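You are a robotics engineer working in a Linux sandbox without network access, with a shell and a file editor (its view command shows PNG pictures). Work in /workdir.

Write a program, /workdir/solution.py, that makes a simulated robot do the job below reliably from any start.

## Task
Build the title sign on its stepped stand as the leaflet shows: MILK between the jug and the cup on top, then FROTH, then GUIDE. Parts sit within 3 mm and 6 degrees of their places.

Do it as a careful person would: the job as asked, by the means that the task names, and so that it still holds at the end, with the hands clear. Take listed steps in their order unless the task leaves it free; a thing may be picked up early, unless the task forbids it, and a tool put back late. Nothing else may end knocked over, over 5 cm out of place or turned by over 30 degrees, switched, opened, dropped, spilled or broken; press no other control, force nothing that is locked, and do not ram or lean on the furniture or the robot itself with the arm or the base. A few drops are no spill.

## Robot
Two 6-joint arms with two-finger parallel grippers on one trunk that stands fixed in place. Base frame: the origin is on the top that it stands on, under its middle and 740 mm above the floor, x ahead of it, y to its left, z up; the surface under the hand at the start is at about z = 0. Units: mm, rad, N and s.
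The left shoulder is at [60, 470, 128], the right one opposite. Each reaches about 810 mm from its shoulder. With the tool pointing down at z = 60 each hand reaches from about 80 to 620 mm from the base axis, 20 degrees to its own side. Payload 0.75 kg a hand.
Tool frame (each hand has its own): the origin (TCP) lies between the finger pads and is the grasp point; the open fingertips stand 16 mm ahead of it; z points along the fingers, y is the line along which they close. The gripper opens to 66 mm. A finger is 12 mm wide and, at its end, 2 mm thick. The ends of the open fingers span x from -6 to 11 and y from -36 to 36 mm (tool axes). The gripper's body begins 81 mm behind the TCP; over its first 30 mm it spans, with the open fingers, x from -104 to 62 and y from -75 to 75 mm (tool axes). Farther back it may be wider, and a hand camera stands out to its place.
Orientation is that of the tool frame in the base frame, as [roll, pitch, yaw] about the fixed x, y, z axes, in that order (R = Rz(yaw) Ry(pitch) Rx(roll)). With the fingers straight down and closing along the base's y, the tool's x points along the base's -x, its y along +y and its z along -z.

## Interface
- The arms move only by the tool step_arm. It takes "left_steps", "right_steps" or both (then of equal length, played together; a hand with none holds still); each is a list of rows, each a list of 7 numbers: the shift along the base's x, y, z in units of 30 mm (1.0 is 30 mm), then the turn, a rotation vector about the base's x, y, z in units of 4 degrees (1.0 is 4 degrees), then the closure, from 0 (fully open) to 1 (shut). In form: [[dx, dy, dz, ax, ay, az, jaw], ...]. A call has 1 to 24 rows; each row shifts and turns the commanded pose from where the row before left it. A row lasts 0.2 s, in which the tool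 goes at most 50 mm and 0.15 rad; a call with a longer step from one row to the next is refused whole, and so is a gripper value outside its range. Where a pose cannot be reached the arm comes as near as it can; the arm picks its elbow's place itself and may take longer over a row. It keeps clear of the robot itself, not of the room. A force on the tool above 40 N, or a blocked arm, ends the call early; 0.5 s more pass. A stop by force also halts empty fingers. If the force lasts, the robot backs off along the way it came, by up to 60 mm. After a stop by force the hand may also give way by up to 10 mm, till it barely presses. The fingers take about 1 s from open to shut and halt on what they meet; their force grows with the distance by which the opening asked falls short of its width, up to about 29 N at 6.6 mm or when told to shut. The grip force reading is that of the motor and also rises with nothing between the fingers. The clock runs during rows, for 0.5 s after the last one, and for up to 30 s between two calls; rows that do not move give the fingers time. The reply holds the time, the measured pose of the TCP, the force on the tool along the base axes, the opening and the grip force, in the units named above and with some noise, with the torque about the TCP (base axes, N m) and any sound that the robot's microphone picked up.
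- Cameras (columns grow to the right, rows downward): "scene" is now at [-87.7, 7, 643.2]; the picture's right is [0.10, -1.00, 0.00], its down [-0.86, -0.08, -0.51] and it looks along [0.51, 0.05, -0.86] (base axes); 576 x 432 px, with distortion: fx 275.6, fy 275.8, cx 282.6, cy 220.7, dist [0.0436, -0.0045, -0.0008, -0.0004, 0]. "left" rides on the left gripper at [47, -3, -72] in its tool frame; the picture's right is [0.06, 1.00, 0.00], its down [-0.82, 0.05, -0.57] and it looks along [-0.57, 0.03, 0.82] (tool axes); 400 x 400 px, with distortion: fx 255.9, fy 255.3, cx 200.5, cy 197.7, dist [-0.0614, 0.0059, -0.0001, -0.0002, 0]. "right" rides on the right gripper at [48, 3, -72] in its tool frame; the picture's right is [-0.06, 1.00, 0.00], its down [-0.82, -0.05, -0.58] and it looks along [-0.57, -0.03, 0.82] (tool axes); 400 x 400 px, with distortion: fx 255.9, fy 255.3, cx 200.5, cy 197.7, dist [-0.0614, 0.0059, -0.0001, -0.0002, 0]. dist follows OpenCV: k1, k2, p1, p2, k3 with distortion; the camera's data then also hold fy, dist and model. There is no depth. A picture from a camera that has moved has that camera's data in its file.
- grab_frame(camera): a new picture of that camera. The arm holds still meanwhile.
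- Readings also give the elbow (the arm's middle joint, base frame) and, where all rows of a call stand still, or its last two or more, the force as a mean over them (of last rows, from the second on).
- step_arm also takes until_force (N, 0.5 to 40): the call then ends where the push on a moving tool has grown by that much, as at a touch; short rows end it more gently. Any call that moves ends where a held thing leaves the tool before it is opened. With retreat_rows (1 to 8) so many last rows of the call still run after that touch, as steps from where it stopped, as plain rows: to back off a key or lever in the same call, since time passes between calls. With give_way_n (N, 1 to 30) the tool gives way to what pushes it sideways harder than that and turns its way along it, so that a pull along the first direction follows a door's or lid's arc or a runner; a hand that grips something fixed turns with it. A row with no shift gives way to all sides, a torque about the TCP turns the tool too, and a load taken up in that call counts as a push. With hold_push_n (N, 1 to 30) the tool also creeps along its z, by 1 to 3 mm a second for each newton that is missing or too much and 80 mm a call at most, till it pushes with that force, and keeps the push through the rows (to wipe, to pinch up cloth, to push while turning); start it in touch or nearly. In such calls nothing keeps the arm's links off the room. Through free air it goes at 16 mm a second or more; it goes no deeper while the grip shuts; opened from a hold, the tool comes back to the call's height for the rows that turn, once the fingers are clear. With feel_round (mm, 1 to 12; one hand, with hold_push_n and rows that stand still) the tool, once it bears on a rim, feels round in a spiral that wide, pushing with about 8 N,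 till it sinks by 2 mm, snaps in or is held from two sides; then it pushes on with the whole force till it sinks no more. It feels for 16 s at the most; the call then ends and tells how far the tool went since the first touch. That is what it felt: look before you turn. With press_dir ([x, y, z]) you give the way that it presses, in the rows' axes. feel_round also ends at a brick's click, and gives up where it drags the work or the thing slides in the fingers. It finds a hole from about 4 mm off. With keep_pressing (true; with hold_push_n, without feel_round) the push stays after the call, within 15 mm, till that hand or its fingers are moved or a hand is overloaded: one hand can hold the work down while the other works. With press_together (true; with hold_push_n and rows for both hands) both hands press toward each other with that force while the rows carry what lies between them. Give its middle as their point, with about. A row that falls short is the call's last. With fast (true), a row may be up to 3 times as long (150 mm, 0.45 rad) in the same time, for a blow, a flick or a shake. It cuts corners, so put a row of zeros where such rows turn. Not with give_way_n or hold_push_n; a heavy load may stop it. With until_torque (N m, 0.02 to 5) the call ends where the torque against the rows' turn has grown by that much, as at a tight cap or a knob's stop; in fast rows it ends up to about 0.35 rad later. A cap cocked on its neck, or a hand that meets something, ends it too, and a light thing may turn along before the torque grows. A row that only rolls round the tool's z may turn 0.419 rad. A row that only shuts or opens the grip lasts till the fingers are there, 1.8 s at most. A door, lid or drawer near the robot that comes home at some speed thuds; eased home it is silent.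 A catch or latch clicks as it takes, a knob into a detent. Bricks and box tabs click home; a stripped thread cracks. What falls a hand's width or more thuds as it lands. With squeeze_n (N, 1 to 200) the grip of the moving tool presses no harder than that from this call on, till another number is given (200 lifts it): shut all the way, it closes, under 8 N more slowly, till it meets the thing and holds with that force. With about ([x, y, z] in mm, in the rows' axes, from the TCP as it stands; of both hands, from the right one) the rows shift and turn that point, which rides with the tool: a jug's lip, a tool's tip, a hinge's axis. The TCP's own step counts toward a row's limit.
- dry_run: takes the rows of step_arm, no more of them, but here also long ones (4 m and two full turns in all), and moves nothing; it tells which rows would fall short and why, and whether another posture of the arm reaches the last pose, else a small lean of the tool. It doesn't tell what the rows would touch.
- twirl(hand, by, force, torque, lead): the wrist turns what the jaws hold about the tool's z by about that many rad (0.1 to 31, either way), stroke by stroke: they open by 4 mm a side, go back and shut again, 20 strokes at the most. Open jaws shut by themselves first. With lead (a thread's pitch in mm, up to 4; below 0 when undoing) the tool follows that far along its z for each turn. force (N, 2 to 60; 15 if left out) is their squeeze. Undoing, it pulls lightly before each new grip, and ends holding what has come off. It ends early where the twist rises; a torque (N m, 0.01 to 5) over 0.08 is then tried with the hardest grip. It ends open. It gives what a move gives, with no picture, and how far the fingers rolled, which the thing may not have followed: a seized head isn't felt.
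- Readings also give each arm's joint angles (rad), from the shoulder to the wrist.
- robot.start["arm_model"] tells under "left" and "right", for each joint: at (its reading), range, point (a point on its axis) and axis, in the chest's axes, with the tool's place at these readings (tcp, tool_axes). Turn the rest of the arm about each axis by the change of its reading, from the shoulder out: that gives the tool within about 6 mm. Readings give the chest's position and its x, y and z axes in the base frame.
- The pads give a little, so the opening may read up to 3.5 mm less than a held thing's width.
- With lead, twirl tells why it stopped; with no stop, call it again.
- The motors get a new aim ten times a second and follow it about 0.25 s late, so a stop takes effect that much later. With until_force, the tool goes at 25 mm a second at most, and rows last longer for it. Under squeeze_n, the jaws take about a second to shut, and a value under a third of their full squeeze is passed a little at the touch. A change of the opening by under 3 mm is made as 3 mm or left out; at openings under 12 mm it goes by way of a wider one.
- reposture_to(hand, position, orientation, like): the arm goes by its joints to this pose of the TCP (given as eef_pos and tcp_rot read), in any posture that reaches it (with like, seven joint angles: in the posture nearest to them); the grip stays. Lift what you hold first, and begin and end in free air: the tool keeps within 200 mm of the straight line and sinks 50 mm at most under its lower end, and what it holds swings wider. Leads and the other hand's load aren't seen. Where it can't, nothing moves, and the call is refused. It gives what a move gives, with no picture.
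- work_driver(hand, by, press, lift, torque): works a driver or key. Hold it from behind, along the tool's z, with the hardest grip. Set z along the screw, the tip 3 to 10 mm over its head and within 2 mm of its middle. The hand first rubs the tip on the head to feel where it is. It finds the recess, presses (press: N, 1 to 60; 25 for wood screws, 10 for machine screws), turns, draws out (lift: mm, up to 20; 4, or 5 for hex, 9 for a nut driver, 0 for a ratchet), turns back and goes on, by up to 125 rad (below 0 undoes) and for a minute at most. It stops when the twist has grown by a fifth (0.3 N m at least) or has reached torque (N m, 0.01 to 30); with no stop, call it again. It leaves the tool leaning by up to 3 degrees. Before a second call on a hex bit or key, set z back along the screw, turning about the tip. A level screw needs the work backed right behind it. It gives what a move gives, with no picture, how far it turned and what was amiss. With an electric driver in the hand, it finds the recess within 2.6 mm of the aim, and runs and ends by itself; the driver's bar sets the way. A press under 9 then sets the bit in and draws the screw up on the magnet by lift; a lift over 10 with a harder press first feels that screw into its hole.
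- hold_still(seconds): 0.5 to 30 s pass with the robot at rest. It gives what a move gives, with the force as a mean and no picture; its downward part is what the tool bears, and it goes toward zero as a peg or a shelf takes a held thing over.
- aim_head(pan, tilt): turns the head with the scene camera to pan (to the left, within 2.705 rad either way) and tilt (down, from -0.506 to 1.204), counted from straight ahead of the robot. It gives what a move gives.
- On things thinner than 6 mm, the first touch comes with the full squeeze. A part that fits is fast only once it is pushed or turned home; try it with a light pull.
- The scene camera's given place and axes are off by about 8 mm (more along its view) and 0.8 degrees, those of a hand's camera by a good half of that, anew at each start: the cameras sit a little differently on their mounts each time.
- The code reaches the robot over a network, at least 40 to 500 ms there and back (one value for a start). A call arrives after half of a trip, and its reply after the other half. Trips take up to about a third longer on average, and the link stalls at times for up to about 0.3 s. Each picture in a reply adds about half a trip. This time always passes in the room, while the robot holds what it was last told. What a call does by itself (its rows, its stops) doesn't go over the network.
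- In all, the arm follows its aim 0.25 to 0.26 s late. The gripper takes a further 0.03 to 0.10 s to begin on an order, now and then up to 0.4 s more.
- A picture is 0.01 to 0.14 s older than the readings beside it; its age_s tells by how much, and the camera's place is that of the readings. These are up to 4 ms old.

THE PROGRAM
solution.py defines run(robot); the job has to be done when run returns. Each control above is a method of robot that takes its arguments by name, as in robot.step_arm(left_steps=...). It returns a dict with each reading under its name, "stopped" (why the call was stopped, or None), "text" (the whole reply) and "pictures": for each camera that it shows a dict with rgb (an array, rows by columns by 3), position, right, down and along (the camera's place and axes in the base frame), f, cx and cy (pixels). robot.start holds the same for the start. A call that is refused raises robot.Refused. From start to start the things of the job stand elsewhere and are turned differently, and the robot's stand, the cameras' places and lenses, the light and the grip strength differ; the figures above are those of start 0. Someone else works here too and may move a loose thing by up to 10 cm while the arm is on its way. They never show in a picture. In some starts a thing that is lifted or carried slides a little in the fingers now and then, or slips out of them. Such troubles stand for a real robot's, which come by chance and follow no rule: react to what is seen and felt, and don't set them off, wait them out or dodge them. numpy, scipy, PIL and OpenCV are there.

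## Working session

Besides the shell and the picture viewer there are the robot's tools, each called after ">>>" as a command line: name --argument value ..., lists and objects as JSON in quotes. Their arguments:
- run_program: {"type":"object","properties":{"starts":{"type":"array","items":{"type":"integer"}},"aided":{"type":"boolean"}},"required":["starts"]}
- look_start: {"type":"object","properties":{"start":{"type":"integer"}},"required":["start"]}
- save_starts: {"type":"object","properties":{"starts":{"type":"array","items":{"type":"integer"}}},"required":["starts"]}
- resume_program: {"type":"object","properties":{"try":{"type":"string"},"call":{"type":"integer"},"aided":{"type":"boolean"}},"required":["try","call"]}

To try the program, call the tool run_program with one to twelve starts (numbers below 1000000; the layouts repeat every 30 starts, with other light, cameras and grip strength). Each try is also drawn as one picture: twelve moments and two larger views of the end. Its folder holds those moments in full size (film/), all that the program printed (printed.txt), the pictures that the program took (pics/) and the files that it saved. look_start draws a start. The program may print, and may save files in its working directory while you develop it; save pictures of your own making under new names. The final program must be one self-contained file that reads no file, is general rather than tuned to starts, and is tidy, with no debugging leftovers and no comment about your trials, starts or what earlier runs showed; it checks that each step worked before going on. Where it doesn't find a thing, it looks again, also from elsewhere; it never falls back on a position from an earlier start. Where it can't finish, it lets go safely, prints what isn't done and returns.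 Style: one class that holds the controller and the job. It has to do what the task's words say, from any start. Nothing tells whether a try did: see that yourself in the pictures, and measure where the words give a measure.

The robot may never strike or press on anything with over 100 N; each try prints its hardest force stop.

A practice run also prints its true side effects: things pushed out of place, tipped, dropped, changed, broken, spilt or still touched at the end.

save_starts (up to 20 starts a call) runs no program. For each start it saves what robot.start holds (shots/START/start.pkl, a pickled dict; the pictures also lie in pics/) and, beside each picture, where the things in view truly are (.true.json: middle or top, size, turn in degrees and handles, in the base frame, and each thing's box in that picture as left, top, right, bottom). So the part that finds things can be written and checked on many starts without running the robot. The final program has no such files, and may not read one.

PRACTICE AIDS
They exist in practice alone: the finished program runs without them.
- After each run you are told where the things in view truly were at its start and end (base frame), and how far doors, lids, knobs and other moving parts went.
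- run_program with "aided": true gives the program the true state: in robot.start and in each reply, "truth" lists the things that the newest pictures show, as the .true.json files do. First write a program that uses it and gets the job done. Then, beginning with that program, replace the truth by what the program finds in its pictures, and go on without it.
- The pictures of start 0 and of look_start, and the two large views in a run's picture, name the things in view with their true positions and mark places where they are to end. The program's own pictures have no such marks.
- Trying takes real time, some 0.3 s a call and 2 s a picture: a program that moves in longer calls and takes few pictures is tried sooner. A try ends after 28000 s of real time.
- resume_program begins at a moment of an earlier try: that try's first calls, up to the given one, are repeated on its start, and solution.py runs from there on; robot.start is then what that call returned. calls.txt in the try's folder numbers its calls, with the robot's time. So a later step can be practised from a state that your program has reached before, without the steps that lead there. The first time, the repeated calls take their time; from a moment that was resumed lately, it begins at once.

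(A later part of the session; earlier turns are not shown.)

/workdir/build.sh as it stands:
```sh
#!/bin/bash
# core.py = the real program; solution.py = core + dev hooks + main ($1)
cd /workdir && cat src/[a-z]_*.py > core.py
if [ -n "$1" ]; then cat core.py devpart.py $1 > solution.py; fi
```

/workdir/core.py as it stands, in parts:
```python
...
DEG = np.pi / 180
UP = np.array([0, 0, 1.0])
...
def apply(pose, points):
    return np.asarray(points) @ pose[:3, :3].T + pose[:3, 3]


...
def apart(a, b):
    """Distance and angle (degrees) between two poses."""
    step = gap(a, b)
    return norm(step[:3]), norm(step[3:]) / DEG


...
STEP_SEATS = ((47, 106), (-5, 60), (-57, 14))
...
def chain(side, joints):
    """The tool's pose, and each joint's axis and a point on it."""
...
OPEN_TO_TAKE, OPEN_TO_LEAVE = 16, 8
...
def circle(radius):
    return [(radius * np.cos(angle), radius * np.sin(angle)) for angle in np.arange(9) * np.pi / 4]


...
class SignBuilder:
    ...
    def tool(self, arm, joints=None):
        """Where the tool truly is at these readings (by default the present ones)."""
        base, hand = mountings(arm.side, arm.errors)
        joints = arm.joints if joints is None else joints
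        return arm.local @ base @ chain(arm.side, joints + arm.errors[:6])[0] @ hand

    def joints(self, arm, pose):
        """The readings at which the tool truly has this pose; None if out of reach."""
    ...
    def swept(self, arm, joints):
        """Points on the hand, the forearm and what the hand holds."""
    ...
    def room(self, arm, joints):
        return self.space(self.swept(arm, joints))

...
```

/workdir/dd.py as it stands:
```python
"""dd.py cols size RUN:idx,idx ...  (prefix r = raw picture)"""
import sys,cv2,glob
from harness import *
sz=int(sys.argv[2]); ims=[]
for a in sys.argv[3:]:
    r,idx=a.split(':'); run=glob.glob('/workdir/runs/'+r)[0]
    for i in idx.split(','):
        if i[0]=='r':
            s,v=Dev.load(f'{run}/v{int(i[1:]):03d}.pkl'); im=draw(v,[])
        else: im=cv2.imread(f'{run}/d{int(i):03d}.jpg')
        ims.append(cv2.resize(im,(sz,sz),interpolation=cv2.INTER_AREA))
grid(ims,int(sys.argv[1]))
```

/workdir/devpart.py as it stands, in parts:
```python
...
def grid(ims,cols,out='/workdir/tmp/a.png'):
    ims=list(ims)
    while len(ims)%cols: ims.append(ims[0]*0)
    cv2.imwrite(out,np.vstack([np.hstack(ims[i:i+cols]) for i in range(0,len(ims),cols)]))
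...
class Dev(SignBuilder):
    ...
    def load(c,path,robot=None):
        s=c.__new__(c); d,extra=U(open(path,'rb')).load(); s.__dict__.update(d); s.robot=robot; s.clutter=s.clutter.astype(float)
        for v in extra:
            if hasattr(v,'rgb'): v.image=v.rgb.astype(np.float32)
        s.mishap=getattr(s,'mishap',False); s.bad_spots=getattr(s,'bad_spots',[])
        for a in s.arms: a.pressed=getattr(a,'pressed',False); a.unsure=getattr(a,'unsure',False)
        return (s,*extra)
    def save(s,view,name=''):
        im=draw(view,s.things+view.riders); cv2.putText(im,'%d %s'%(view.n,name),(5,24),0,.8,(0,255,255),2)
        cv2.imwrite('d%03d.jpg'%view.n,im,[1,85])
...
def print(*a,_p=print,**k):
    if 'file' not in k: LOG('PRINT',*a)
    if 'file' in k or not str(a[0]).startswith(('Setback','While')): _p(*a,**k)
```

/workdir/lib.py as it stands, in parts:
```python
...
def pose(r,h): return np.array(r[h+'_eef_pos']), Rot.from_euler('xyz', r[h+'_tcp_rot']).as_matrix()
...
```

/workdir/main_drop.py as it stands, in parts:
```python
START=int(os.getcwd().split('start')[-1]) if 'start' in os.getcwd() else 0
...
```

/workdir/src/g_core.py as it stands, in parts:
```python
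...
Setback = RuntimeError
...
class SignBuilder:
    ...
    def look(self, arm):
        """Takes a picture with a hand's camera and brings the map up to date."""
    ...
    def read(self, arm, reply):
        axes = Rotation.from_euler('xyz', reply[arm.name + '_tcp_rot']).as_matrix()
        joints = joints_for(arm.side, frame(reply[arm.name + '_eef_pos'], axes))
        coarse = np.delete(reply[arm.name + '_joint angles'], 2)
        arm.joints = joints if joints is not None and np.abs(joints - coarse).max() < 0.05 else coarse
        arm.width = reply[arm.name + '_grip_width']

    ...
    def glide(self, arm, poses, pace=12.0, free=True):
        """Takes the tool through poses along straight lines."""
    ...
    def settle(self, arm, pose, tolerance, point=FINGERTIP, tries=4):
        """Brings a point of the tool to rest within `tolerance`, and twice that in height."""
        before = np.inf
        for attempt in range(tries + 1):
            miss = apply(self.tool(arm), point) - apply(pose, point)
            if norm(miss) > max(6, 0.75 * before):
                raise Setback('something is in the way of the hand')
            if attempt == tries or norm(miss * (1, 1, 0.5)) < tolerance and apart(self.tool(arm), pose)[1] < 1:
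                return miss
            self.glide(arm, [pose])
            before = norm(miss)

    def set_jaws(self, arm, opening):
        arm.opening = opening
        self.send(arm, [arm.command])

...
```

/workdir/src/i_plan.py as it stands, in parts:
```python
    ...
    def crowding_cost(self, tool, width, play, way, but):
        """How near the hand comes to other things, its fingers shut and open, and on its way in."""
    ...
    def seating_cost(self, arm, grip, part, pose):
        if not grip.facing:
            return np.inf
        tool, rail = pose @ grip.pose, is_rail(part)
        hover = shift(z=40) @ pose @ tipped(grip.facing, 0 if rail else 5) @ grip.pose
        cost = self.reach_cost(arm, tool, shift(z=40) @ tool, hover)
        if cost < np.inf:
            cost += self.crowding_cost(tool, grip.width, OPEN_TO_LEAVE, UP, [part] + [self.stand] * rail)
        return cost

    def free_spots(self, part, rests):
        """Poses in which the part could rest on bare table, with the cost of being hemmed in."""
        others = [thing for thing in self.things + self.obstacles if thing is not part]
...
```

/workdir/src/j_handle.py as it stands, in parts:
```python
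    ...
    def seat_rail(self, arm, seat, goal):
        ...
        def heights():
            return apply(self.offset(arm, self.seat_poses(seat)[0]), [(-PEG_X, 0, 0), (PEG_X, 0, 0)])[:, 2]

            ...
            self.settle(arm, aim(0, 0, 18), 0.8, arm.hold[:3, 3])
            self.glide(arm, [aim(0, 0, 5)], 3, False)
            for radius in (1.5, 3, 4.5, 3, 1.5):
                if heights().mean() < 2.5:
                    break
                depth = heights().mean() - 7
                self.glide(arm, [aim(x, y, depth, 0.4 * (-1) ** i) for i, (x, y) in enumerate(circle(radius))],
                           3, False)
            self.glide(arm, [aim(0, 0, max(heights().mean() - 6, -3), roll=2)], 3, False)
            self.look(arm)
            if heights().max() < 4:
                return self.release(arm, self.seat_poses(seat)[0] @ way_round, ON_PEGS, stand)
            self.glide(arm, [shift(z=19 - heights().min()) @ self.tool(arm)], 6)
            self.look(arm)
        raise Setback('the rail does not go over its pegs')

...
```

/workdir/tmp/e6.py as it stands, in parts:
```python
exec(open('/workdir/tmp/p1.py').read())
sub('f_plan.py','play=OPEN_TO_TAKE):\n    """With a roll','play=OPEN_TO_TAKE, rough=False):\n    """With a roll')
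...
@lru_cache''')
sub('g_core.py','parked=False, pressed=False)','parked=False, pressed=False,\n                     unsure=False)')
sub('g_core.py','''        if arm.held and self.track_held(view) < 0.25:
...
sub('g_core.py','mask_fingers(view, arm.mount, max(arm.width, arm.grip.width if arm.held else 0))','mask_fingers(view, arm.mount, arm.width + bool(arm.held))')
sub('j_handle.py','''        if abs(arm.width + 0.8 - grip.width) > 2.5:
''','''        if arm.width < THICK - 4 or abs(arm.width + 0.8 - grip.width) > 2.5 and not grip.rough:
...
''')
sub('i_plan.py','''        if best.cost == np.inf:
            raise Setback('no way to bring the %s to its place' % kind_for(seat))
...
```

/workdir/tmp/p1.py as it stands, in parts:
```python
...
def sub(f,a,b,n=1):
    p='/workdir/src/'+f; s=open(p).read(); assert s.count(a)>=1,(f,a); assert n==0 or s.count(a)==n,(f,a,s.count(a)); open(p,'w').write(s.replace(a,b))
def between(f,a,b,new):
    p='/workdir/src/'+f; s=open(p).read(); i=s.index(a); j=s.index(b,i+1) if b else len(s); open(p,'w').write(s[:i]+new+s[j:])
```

```bash
cd /workdir; grep -n -B6 -A12 "+ R " runs/020_start5/log.txt | cut -c1-220 | head -70
```

```text
1000- inspect white [ 732. -412.   25.] 1.2
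1001- inspect white [396. 444.  25.] 1.4
1002-     identify R -36 0.21 (388 447 11 y29 t0); R -38 0.21 (388 447 11 y-152 t0); R -40 0.19 (388 445 11 y21 t0); R -43 0.18 (387 445 11 y11 t0);
1003- inspect white [352. 522.  25.] 1.5
1004-     identify R 10 0.63 (383 433 11 y-180 t0); R 8 0.57 (389 433 11 y1 t0); R 6 0.48 (359 441 6 y-90 t90); R 4 0.47 (379 410 6 y1 t90);
1005-     identify R -22 0.16 (370 381 11 y90 t0); R -30 0.10 (364 416 11 y100 t0); R -31 0.14 (370 382 11 y-90 t0); R -34 0.21 (422 399 6 y90 t90);
1006:     + R (383 433 11 y180 t0)
1007-  view 416 l inspect c1412 t3142 sc 0.06 [ 0.  0.  0. -0. -0. -0.] low: R 0.06/218
1008-  view 417 h head_survey c1415 t3150 sc 0.73 [ 0.1  0.1  0.1  0.   0.  -0. ] low: R 0.17/45
1009-  view 418 h head_survey c1417 t3152 sc 0.74 [-0.  -0.1  0.2  0.   0.  -0. ] low: R 0.13/37
1010-  view 419 h head_survey c1419 t3155 sc 0.74 [ 0.1  0.   0.3  0.  -0.   0. ] low: R 0.24/35
1011-PLAN c1419 t3155 (1, 1) R left spot (215 0 11 y0 t0) cost 19.0 f1 lean 12 at [ 8.  0. 27.] cpu 1.4
1012-     take R left (383 433 11 y180 t0) w12 cost 5.3 
1013-  view 420 l take c1421 t3161 sc 0.09 [ 0.1  0.2  0.1 -0.   0.  -0. ] low: R 0.04/205
1014-     confirm R 0.04 -> 0.04 own 0.04
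1015-PRINT Setback: the R is not where it was
1016-  view 421 h head_survey c1425 t3167 sc 0.75 [ 0.   0.1 -0.  -0.   0.  -0. ] low:
1017-  view 422 h head_survey c1427 t3170 sc 0.76 [-0.  -0.1  0.2  0.   0.  -0. ] low:
1018-  view 423 h head_survey c1429 t3172 sc 0.74 [ 0.1 -0.   0.1  0.  -0.   0. ] low:
```

```bash
cd /workdir; python3 dd.py 3 520 020_start5:r21,r30,r414,r415,r416,r420; python3 - <<'E'
from harness import *
for i in (21,27,28,29,30,414,415,416,420):
    s,v=Dev.load('runs/020_start5/v%03d.pkl'%i)
    if v.arm: print(i,v.arm.name,s.tool(v.arm)[:3,3].round(),v.pose[:3,3].round(),s.room(v.arm,v.arm.joints).round(),s.swept(v.arm,v.arm.joints)[:,2].min().round())
E
```

```text
21 left [363. 397. 107.] [304. 380. 162.] [64. 26.] 89.0
27 right [ 646. -419.  136.] [ 567. -414.  171.] [ 29. 114.] 117.0
28 left [515. 475. 142.] [498. 407. 185.] [51. 43.] 123.0
29 left [334. 447. 154.] [317. 379. 198.] [100.  66.] 136.0
30 left [375. 360. 129.] [377. 290. 173.] [57. 80.] 111.0
414 left [382. 423. 107.] [337. 379. 161.] [90. 48.] 89.0
415 left [333. 452. 154.] [316. 384. 197.] [100.  61.] 135.0
416 left [380. 399. 107.] [382. 329. 151.] [80. 35.] 89.0
420 left [374. 426.  97.] [318. 419. 157.] [25. 50.] 78.0
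```

View /workdir/tmp/a.png

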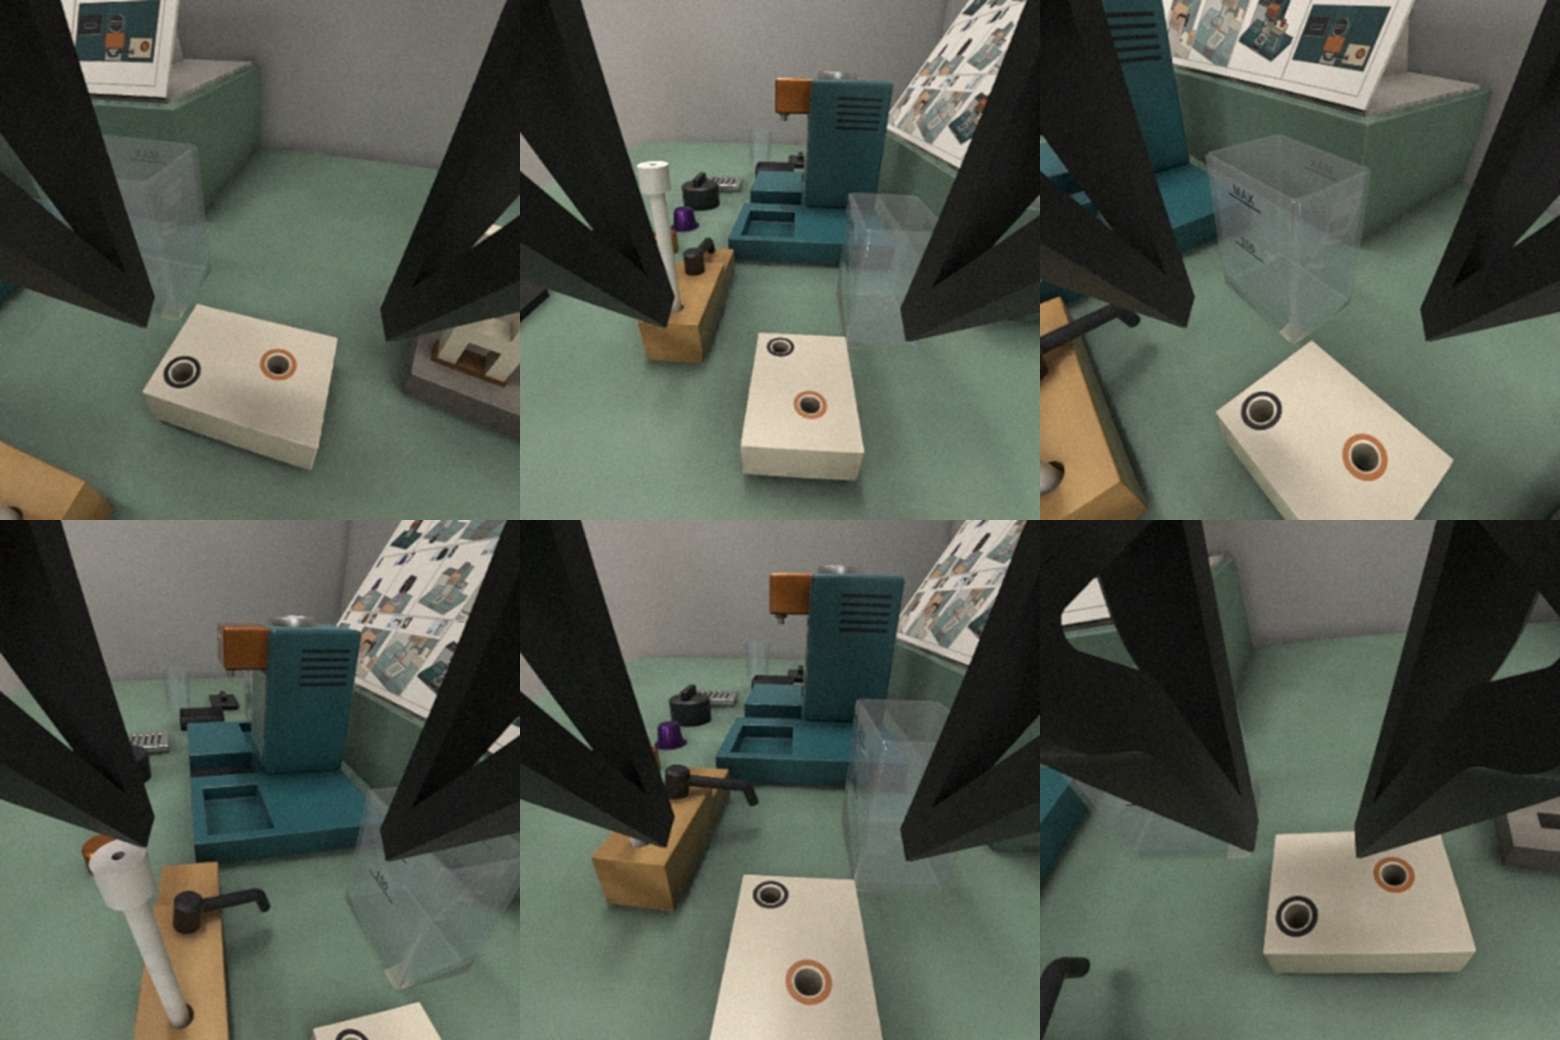

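```bash
cd /workdir; cp -r src tmp/src_020; cat tmp/p1.py | head -20
python3 - <<'E'
exec(open('/workdir/tmp/p1.py').read())
# rails
sub('i_plan.py',"""            cost += self.crowding_cost(tool, grip.width, OPEN_TO_LEAVE, UP, [part] + [self.stand] * rail)
""","""            cost += self.crowding_cost(tool, grip.width, OPEN_TO_LEAVE, UP, [part] + [self.stand] * rail)
        if rail and pose[2, 3] < STEP_SEATS[0][1] - 10:
            # A leaning hand's back finger would come down on the edge of the next step.
            cost += 5 * max(0, np.arccos(-tool[2, 2].clip(-1, 1)) / DEG - 9)
""")
sub('j_handle.py',"""max(heights().mean() - 6, -3), roll=2)], 3, False)
            self.look(arm)
            if heights().max() < 4:""","""max(heights().mean() - 6, -3), roll=3)], 3, False)
            self.look(arm)
            if heights().max() < 6.5:""")
# settle
between('g_core.py',"        before = np.inf\n        for attempt in range(tries + 1):","    def set_jaws","""        before = np.zeros(3)
        for attempt in range(tries + 1):
            miss = apply(self.tool(arm), point) - apply(pose, point)
            if norm(before) > 6 and miss @ before > 0.75 * before @ before:
                raise Setback('something is in the way of the hand')
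            if attempt == tries or norm(miss * (1, 1, 0.5)) < tolerance and apart(self.tool(arm), pose)[1] < 1:
                return miss
            self.glide(arm, [pose])
            before = miss

""")
E
grep -n -A16 "def settle" src/g_core.py
```

```text
import re
def sub(f,a,b,n=1):
    p='/workdir/src/'+f; s=open(p).read(); assert s.count(a)>=1,(f,a); assert n==0 or s.count(a)==n,(f,a,s.count(a)); open(p,'w').write(s.replace(a,b))
def between(f,a,b,new):
    p='/workdir/src/'+f; s=open(p).read(); i=s.index(a); j=s.index(b,i+1) if b else len(s); open(p,'w').write(s[:i]+new+s[j:])
356:    def settle(self, arm, pose, tolerance, point=FINGERTIP, tries=4):
357-        """Brings a point of the tool to rest within `tolerance`, and twice that in height."""
358-        before = np.zeros(3)
359-        for attempt in range(tries + 1):
360-            miss = apply(self.tool(arm), point) - apply(pose, point)
361-            if norm(before) > 6 and miss @ before > 0.75 * before @ before:
362-                raise Setback('something is in the way of the hand')
363-            if attempt == tries or norm(miss * (1, 1, 0.5)) < tolerance and apart(self.tool(arm), pose)[1] < 1:
364-                return miss
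365-            self.glide(arm, [pose])
366-            before = miss
367-
368-    def set_jaws(self, arm, opening):
369-        arm.opening = opening
370-        self.send(arm, [arm.command])
371-
372-    def swept(self, arm, joints):
```

```bash
cd /workdir; cat > t44.py <<'E'
from harness import *
import re,collections
rows=[]
for d in sorted(glob.glob('runs/018_*')+glob.glob('runs/020_start?')+glob.glob('runs/020_start??')):
    cur=None
    for l in open(d+'/log.txt'):
        w=l.split()
        if w[0]=='PLAN':
            m=re.match(r'PLAN (c\d+) t\d+ \((.*?)\) (\S+) (\S+) (final|spot)(.*) cost (\S+) f(\S+) lean (\S+)',l)
            cur=dict(d=d,kind=m[3],seat=m[2],arm=m[4],lean=int(m[9]),n=0,o=0,v=None,bad='') if m[5]=='final' and 'rail' not in m[3] else None
            if cur: rows.append(cur)
        elif cur:
            if w[0]=='view' and w[3]=='check': cur['v']=int(w[1])
            if w[0]=='press3': cur['n']+=1
            if w[0]=='press9': cur['o']+=1
            if w[0]=='PRINT' and w[1]=='Setback:': cur['bad']=' '.join(w[2:8]); cur=None
tab=collections.defaultdict(list)
for r in rows:
    if r['v'] is None or not r['n']: continue
    s,v=Dev.load('%s/v%03d.pkl'%(r['d'],r['v'])); r['e']=v.arm.joints[2]
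    tab['elbow %.1f'%(np.floor(r['e']*5)/5)].append(r); tab['lean %02d'%(r['lean']//10*10)].append(r); tab['row '+r['seat'][0]].append(r)
    if r['n']>1 or r['bad']: print(r['d'][5:],r['v'],r['kind'],r['seat'],r['arm'],'lean',r['lean'],'elbow %.2f'%r['e'],r['n'],r['o'],r['bad'])
for k in sorted(tab): print(k,len(tab[k]),'retry %.2f circ %.2f'%(np.mean([r['n']>1 for r in tab[k]]),np.mean([r['o']>0 for r in tab[k]])))
E
./build.sh; python3 t44.py
```

```text
018_start0 129 F 1, 0 left lean 0 elbow 1.14 2 4 
018_start0 155 U 2, 1 right lean 10 elbow 1.02 2 2 
018_start0 174 G 2, 0 left lean 0 elbow 1.36 3 3 
018_start1 83 jug 0, 0 right lean 38 elbow 1.04 1 0 no way to bring the cup
018_start1 161 U 2, 1 right lean 10 elbow 1.46 2 0 
018_start10 69 M 0, 1 right lean 30 elbow 1.11 2 2 
018_start10 128 F 1, 0 left lean 0 elbow 1.77 4 8 the F does not go into
018_start10 137 F 1, 0 left lean 0 elbow 1.76 4 8 the F does not go into
018_start10 146 F 1, 0 left lean 0 elbow 1.76 4 8 the F does not go into
018_start11 119 O 1, 2 right lean 10 elbow 1.29 4 0 the O does not go into
018_start11 132 O 1, 2 right lean 10 elbow 1.32 4 0 the O does not go into
018_start11 145 O 1, 2 right lean 10 elbow 1.29 4 0 the O does not go into
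018_start11 159 O 1, 2 left lean 20 elbow 1.27 2 1 
018_start12 213 D 2, 3 left lean 38 elbow 0.99 2 3 
018_start2 135 F 1, 0 left lean 0 elbow 1.17 1 0 the F does not sit right
018_start2 149 F 1, 0 left lean 0 elbow 1.45 4 8 the F does not go into
018_start2 158 F 1, 0 left lean 0 elbow 1.45 4 8 the F does not go into
018_start2 167 F 1, 0 left lean 0 elbow 1.46 4 8 the F does not go into
018_start2 229 E 2, 4 left lean 30 elbow 1.01 2 3 
018_start23 72 M 0, 1 right lean 30 elbow 1.52 4 2 the part in the hand cannot
018_start23 79 M 0, 1 right lean 30 elbow 1.52 1 1 the part in the hand cannot
018_start23 86 M 0, 1 right lean 30 elbow 1.50 1 0 the part in the hand cannot
018_start23 222 E 2, 4 left lean 38 elbow 0.94 4 5 
018_start24 58 L 0, 3 right lean 20 elbow 1.10 2 0 
018_start24 102 cup 0, 5 right lean 39 elbow 1.73 3 4 the cup is not to be
018_start24 266 E 2, 4 left lean 0 elbow 1.35 1 0 the cup cannot be found
018_start27 177 G 2, 0 left lean 20 elbow 1.63 4 2 the G does not go into
018_start27 190 G 2, 0 left lean 20 elbow 1.63 4 0 the G does not go into
018_start27 202 G 2, 0 left lean 20 elbow 1.62 4 2 the G does not go into
018_start27 217 G 2, 0 left lean 0 elbow 1.24 3 5 
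018_start28 152 F 1, 0 left lean 0 elbow 1.28 4 8 the F does not go into
018_start28 161 F 1, 0 left lean 0 elbow 1.29 4 8 the F does not go into
018_start28 211 G 2, 0 left lean 0 elbow 1.49 4 8 the G does not go into
018_start4 114 L 0, 3 right lean 10 elbow 0.84 3 4 
018_start4 182 R 1, 1 right lean 0 elbow 0.88 2 3 
018_start4 236 D 2, 3 left lean 30 elbow 1.02 2 2 
018_start4 244 G 2, 0 left lean 10 elbow 1.29 1 0 the G does not sit right
018_start4 260 G 2, 0 right lean 10 elbow 1.52 4 2 
018_start4 273 E 2, 4 left lean 38 elbow 0.82 4 4 out of reach
018_start4 283 E 2, 4 right lean 0 elbow 1.82 1 0 the I does not sit right
018_start4 306 G 2, 0 left lean 10 elbow 1.03 1 1 the G does not sit right
018_start4 325 G 2, 0 right lean 0 elbow 1.32 4 8 the G does not go into
018_start4 332 G 2, 0 right lean 0 elbow 1.34 2 3 the D does not sit right
018_start7 138 cup 0, 5 right lean 0 elbow 0.98 4 6 the cup does not go into
018_start7 216 D 2, 3 left lean 31 elbow 0.95 2 2 
018_start7 224 G 2, 0 left lean 7 elbow 0.34 1 0 out of reach
018_start7 266 E 2, 4 right lean 0 elbow 1.85 1 0 the I does not sit right
018_start7 282 I 2, 2 right lean 0 elbow 1.56 2 2 
018_start7 304 G 2, 0 right lean 0 elbow 1.17 1 0 the I does not sit right
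018_start7 319 I 2, 2 right lean 0 elbow 1.41 1 0 the E does not sit right
020_start13 89 jug 0, 0 right lean 38 elbow 1.00 2 3 
020_start13 181 D 2, 3 left lean 31 elbow 0.86 4 6 out of reach
020_start13 193 D 2, 3 right lean 0 elbow 1.45 2 1 
020_start13 215 E 2, 4 right lean 10 elbow 1.51 2 2 
020_start3 50 I 0, 2 left lean 30 elbow 1.16 2 0 
020_start5 198 O 1, 2 right lean 0 elbow 1.44 1 0 the R cannot be found
020_start5 386 H 1, 4 right lean 10 elbow 1.83 1 0 noplan rail5
020_start8 189 G 2, 0 left lean 10 elbow 1.18 2 1 
020_start9 198 E 2, 4 left lean 30 elbow 0.98 3 3 
elbow 0.2 1 retry 0.00 circ 0.00
elbow 0.6 1 retry 0.00 circ 0.00
elbow 0.8 21 retry 0.48 circ 0.67
elbow 1.0 115 retry 0.07 circ 0.25
elbow 1.2 102 retry 0.10 circ 0.22
elbow 1.4 36 retry 0.28 circ 0.36
elbow 1.6 22 retry 0.32 circ 0.41
elbow 1.8 5 retry 0.00 circ 0.00
elbow 2.2 1 retry 0.00 circ 0.00
lean 00 63 retry 0.29 circ 0.44
lean 10 86 retry 0.10 circ 0.22
lean 20 60 retry 0.08 circ 0.13
lean 30 95 retry 0.14 circ 0.34
row 0 111 retry 0.07 circ 0.30
row 1 99 retry 0.14 circ 0.25
row 2 94 retry 0.24 circ 0.31
```

```bash
cd /workdir; for x in "020_start9 198" "020_start13 181" "018_start12 213" "018_start7 216" "020_start13 89"; do set -- $x; echo "== $x"; grep -B28 -A8 "view $2 " runs/$1/log.txt | grep -E "PLAN|press|settle|held" | tail -22 | cut -c1-130; done
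```

```text
== 020_start9 198
     held 0.73 [-0.5 -0.1  0.2 -0.2 -0.1  0.2]
     held 0.78 [-0.1 -0.   0.1 -0.  -0.2  0.1]
     held 0.80 [-0.1  0.1 -0.   0.1  0.1  0.1]
     held 0.76 [-0.   0.  -0.1  0.   0.1 -0. ]
     settle [ 0.   0.2 -0.2] 1
     press3 [-2.6 -2.6  3.6] -> [-0.5 -3.  11.4  3.7 -3.8  0.1]
     press9 [-2.6 -0.6  5.6] -> [ 1.4 -1.  10.5  3.4 -4.   0.2]
     press9 [-4.6 -0.6  5.6] -> [-2.  -1.5  5.2  3.2 -3.5 -0.2]
     press1 [-0.  0. -2.] -> [ 4.4  1.4 10.2  0.9 -1.3  0.2]
     press10 [-0.  0. -5.] -> [ 5.6  1.6 10.1  0.8 -1.7  0.5]
     held 0.81 [ 0.9 -0.   0.6 -0.1 -1.1  0.1]
     settle [-0.6  0.4 -1.2] 4
     press3 [-2.6 -2.6  3.6] -> [-2.4 -2.1  8.7  3.3 -3.5 -0. ]
     press9 [-2.6 -0.6  5.6] -> [ 0.2 -0.3  6.6  3.  -3.2  0.1]
     press1 [ 0. -0. -2.] -> [ 5.3  1.5 10.8  0.6 -1.3  0.3]
     press10 [ 0.  0. -5.] -> [ 6.   2.4 10.7  0.8 -1.7  0.1]
     held 0.71 [-0.6 -0.   0.1 -0.   1.  -0. ]
     settle [ 0.4 -0.8  1.8] 4
     press3 [-2.6 -2.6  3.6] -> [-3.9 -2.9  3.   3.1 -2.9 -0.2]
     press1 [-0.  0. -2.] -> [ 0.5 -0.2 -0.5 -0.1  0.1  0.1]
== 020_start13 181
     settle [ 0.4 -0.9  1.4] 4
     press3 [-2.6 -2.6  3.6] -> [-2.1 -1.9  9.5  3.5 -3.4 -0. ]
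     press9 [-2.6 -0.6  5.6] -> [-0.9 -0.9  8.9  2.7 -3.3  0.4]
     press9 [-4.6 -0.6  5.6] -> [-2.5 -1.4  9.1  3.  -3.4  0.3]
     held 0.61 [ 0.8  0.1  0.3  0.  -1.4  0. ]
     settle [-0.1 -0.2 -1.1] 2
     press3 [-2.6 -2.6  3.6] -> [ 0.6 -2.6 12.1  2.9 -4.   0.3]
     press9 [-2.6 -0.6  5.6] -> [ 1.4 -1.1 10.9  3.  -3.6 -0. ]
     press9 [-4.6 -0.6  5.6] -> [-1.3 -0.4  4.4  2.9 -3.4 -0.1]
     press1 [-0. -0. -2.] -> [ 3.5  1.1 11.   0.4 -1.1  0.4]
     press10 [ 0. -0. -5.] -> [ 4.1  1.1 10.8  0.1 -1.4  0.3]
     held 0.67 [ 1.8 -0.2  0.7 -0.2 -2.7  0.1]
     settle [-0.4 -0.1  0. ] 2
     press3 [-2.6 -2.6  3.6] -> [-0.  -3.  11.7  3.2 -3.8 -0.1]
     press9 [-2.6 -0.6  5.6] -> [ 1.4 -0.6 10.8  3.2 -3.7  0. ]
     press9 [-4.6 -0.6  5.6] -> [-2.  -1.2  3.1  3.  -3.1 -0.3]
     press1 [-0. -0. -2.] -> [ 4.1  0.3 10.9  0.4 -1.2  0.1]
     press10 [-0.  0. -5.] -> [ 4.   1.  10.6  0.5 -1.6  0. ]
     held 0.61 [ 0.8  0.   0.5 -0.  -1.3  0. ]
     settle [ 0.8  0.9 -0.6] 4
     press3 [-2.6 -2.6  3.6] -> [-3.8 -2.2  5.   2.8 -3.   0. ]
     press1 [-0.  0. -2.] -> [-0.6 -0.7  0.8 -0.3 -0.   0.2]
== 018_start12 213
PLAN c831 t1434 (2, 3) D left final cost 6.4 f-1 lean 38 at [ 0.  0. 39.] cpu 0.4
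     settle [ 0.2  0.5 -1.2] 1
     settle [-0.   0.4  2.9] 0
     settle [0.6 0.8 0.9] 1
     held 0.65 [ 0.3 -0.2  0.4 -0.5 -0.3  0.3]
     held 0.78 [-0.  -0.   0.1 -0.  -0.2 -0.1]
     held 0.74 [ 0.   0.   0.   0.1 -0.  -0.1]
     held 0.73 [ 0.  -0.   0.   0.  -0.  -0.2]
     settle [-0.9  0.9 -3.1] 4
     press3 [-2.6 -2.6  3.6] -> [-1.9 -1.   9.7  3.6 -3.9 -0.1]
     press9 [-2.6 -0.6  5.6] -> [-0.6  0.1 10.2  3.4 -3.9 -0. ]
     press9 [-4.6 -0.6  5.6] -> [-2.7  0.4  6.8  3.2 -3.8 -0.1]
     press1 [-0. -0. -2.] -> [ 2.8  2.6 10.7  0.7 -1.4  0.6]
     press10 [-0. -0. -5.] -> [ 4.1  2.8 10.7  0.5 -1.7  0.7]
     held 0.62 [ 0.5 -0.   0.6 -0.1 -1.2  0. ]
     held 0.65 [ 0.2 -0.   0.1 -0.1 -0.2  0.1]
     settle [-0.8  0.3  0.1] 4
     press3 [-2.6 -2.6  3.6] -> [ 0.4 -1.3 11.1  3.3 -3.8 -0. ]
     press9 [-2.6 -0.6  5.6] -> [ 0.8 -0.9  6.7  3.4 -3.3  0. ]
     press1 [ 0. -0. -2.] -> [ 5.2  0.6 11.3  0.8 -1.2  0.3]
     press10 [ 0. -0. -5.] -> [ 3.7  0.9  2.   0.5 -0.7  0.4]
== 018_start7 216
PLAN c847 t1560 (2, 3) D left final cost 9.1 f-1 lean 31 at [-6.  0. 36.] cpu 0.4
     settle [ 2.1 -1.3  3.8] 2
     settle [2.3 0.2 4. ] 2
     settle [ 0.6  1.  -0.3] 2
     held 0.66 [-0.2 -0.1  1.  -0.1 -0.4  0.1]
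     held 0.80 [ 0.  -0.   0.   0.  -0.1  0. ]
     held 0.74 [-0.   0.  -0.   0.   0.  -0.1]
     held 0.77 [ 0.2  0.  -0.   0.  -0.1 -0. ]
     settle [0.  0.  1.1] 3
     press3 [-2.6 -2.6  3.6] -> [ 0.2 -3.9 12.   3.4 -3.9  0.3]
     press9 [-2.6 -0.6  5.6] -> [ 2.  -1.5 11.1  3.3 -3.6  0.3]
     press9 [-4.6 -0.6  5.6] -> [-1.  -1.2  7.4  3.2 -3.6  0.3]
     press1 [ 0. -0. -2.] -> [ 4.9 -0.1 11.2  0.9 -1.   0.2]
     press10 [ 0. -0. -5.] -> [ 5.5  0.7 10.8  0.6 -1.4  0.8]
     held 0.74 [ 0.8 -0.   0.6  0.1 -1.5  0.1]
     held 0.81 [ 0.4 -0.   0.1  0.  -0.2  0. ]
     settle [-0.5 -0.1  0.6] 2
     press3 [-2.6 -2.6  3.6] -> [-2.2 -0.6  6.5  2.6 -3.2  0.6]
     press1 [ 0.  0. -2.] -> [ 0.4  0.4  0.4 -0.3 -0.   0.5]
     held 0.71 [ 0.1  0.   0.3 -0.2 -0.5  0. ]
== 020_start13 89
PLAN c333 t615 (0, 0) jug right final cost 5.9 f1 lean 38 at [-6.  0. 27.] cpu 0.4
     settle [-0.4  0.1  0.3] 1
     settle [ 0.8 -0.1  0.7] 1
     settle [-0.4 -0.9  0.6] 1
     held 0.59 [-0.3  0.  -0.   0.1  0.3 -0.3]
     held 0.67 [-0.3  0.1 -0.2  0.2 -0.3 -0.1]
     held 0.80 [-0.1  0.2  0.1  0.2  0.4 -0.1]
     held 0.77 [-0.   0.1  0.   0.  -0.1 -0. ]
     settle [-1.6 -0.7 -3.6] 4
     press3 [ 2.6 -2.6  3.6] -> [ 4.1  0.3 11.5  3.8  3.3 -0.6]
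     press9 [ 2.6 -0.6  5.6] -> [ 1.8  3.1 11.5  3.6  3.6 -0.7]
     press9 [ 4.6 -0.6  5.6] -> [ 4.4  3.  11.6  3.6  3.3 -0.4]
     held 0.76 [ 0.1 -0.   0.  -0.  -0.2 -0.1]
     settle [ 1.4 -0.5 -1.8] 4
     press3 [ 2.6 -2.6  3.6] -> [ 3.1 -4.  10.8  3.6  3.5  0.3]
     press9 [ 2.6 -0.6  5.6] -> [-0.4 -1.6  4.7  3.2  3.   0.3]
     press1 [ 0. -0. -2.] -> [-0.6 -0.5 -0.2  0.1  0.1  0.2]
```

```bash
cd /workdir; cat > t45.py <<'E'
from harness import *
rows=[]
for k,d in enumerate(sorted(glob.glob('runs/020_start*'))):
    for f in sorted(glob.glob(d+'/v*.pkl')):
        s,v=Dev.load(f)
        if v.arm is None: continue
        a=v.arm
        rows.append(np.r_[k,a.side,v.n,a.pressed,a.held is not None,a.joints,a.command,a.aim,a.lead,a.sag])
np.save('tmp/lag.npy',np.array(rows)); print(len(rows))
E
python3 t45.py; cat > t46.py <<'E'
from harness import *
import matplotlib; matplotlib.use('Agg'); import matplotlib.pyplot as plt
R=np.load('tmp/lag.npy'); R=R[R[:,3]==0]
J,C,A,L=R[:,5:11],R[:,11:17],R[:,17:23],R[:,23:29]; lag=(C-J)*1e3
def tq(side,j):
    T,w,p=chain(side,j); out=[]
    pts=[(p[1]+p[2])/2,p[2],(p[2]+p[4])/2,p[4],T[:3,3]-110*T[:3,2]]
    return np.array([[np.cross(q-p[i],-UP)@w[i] for q in pts] for i in range(6)])
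G=np.array([tq(int(r[1]),j) for r,j in zip(R,J)]); np.save('tmp/G.npy',G)
fig,ax=plt.subplots(4,5,figsize=(18,13))
for row,(k,side) in enumerate(((7,-1),(7,1),(10,1),(6,-1))):
    m=(R[:,0]==k)&(R[:,1]==side)
    for c,(j,x) in enumerate(((0,J[:,0]),(1,G[:,1,4]),(2,G[:,2,4]),(3,G[:,3,4]),(4,G[:,4,4]))):
        ax[row,c].scatter(x[m],lag[m,j],c=L[m,j],cmap='coolwarm',s=14); ax[row,c].set_title('run %d side %d joint %d'%(k,side,j))
plt.tight_layout(); plt.savefig('tmp/a.png',dpi=75)
E
python3 t46.py
```

```text
1991Traceback (most recent call last):
  File "/workdir/t46.py", line 2, in <module>
    import matplotlib; matplotlib.use('Agg'); import matplotlib.pyplot as plt
    ^^^^^^^^^^^^^^^^^
ModuleNotFoundError: No module named 'matplotlib'
```

View /workdir/tmp/a.png

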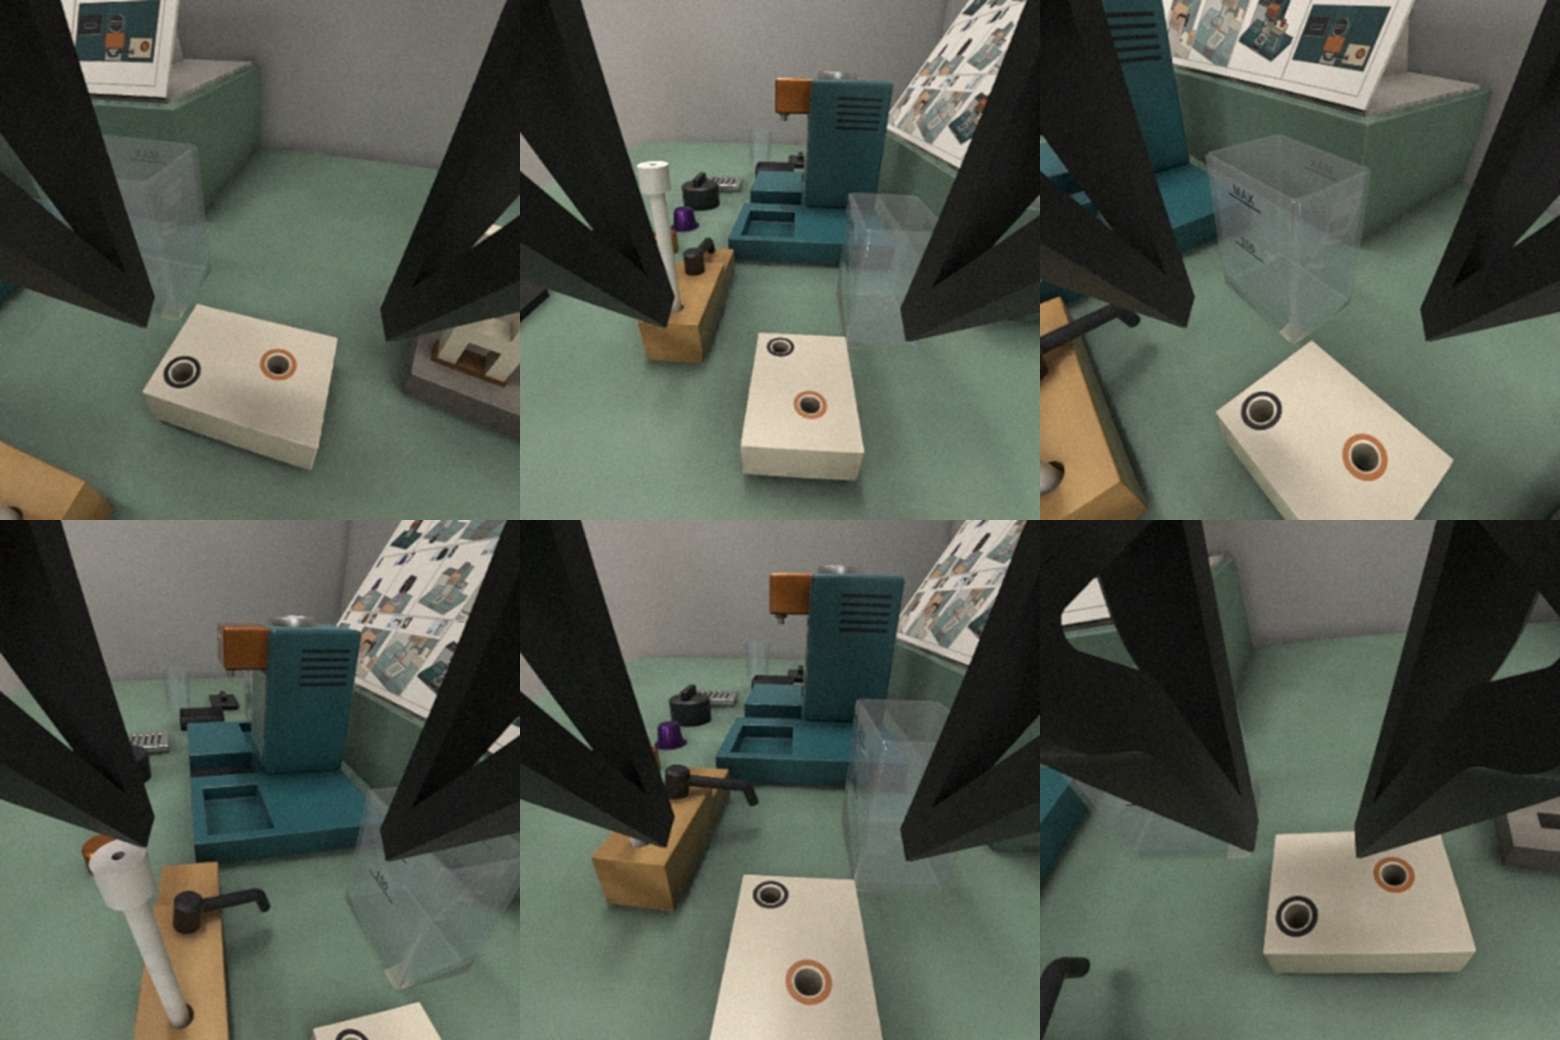

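```bash
cd /workdir; cat > t46.py <<'E'
from harness import *
R=np.load('tmp/lag.npy'); R=R[R[:,3]==0]
J,C,A,L=R[:,5:11],R[:,11:17],R[:,17:23],R[:,23:29]; lag=(C-J)*1e3
def tq(side,j):
    T,w,p=chain(side,j)
    pts=[(p[1]+p[2])/2,p[2],(p[2]+p[4])/2,p[4],T[:3,3]-110*T[:3,2]]
    return np.array([[np.cross(q-p[i],-UP)@w[i] for q in pts] for i in range(6)])
G=np.array([tq(int(r[1]),j) for r,j in zip(R,J)])
def plot(x,y,c,title):
    im=np.full((300,300,3),255,np.uint8)
    for g in range(-60,61,20): cv2.line(im,(0,150-int(g*2.4)),(300,150-int(g*2.4)),(200,200,200) if g else (0,0,0))
    for a,b,k in zip(x,y,c): cv2.circle(im,(int(10+280*(a-x.min())/np.ptp(x)),int(150-b*2.4)),2,(0,0,255) if k>.99 else (255,0,0) if k<-.99 else (0,180,0),-1)
    cv2.putText(im,title+' %.0f..%.0f'%(x.min(),x.max()),(4,14),0,.45,(0,0,0)); cv2.rectangle(im,(0,0),(299,299),(0,0,0)); return im
ims=[]
for k,side in ((7,-1),(7,1),(10,1),(6,-1)):
    m=(R[:,0]==k)&(R[:,1]==side)
    for j,x in ((0,R[:,2]),(1,G[:,1,4]),(2,R[:,2]),(3,R[:,2]),(4,R[:,2])): ims.append(plot(x[m],lag[m,j],L[m,j],'run %d side %d j%d'%(k,side,j)))
grid(ims,5)
E
python3 t46.py
```

```text
(no output)
```

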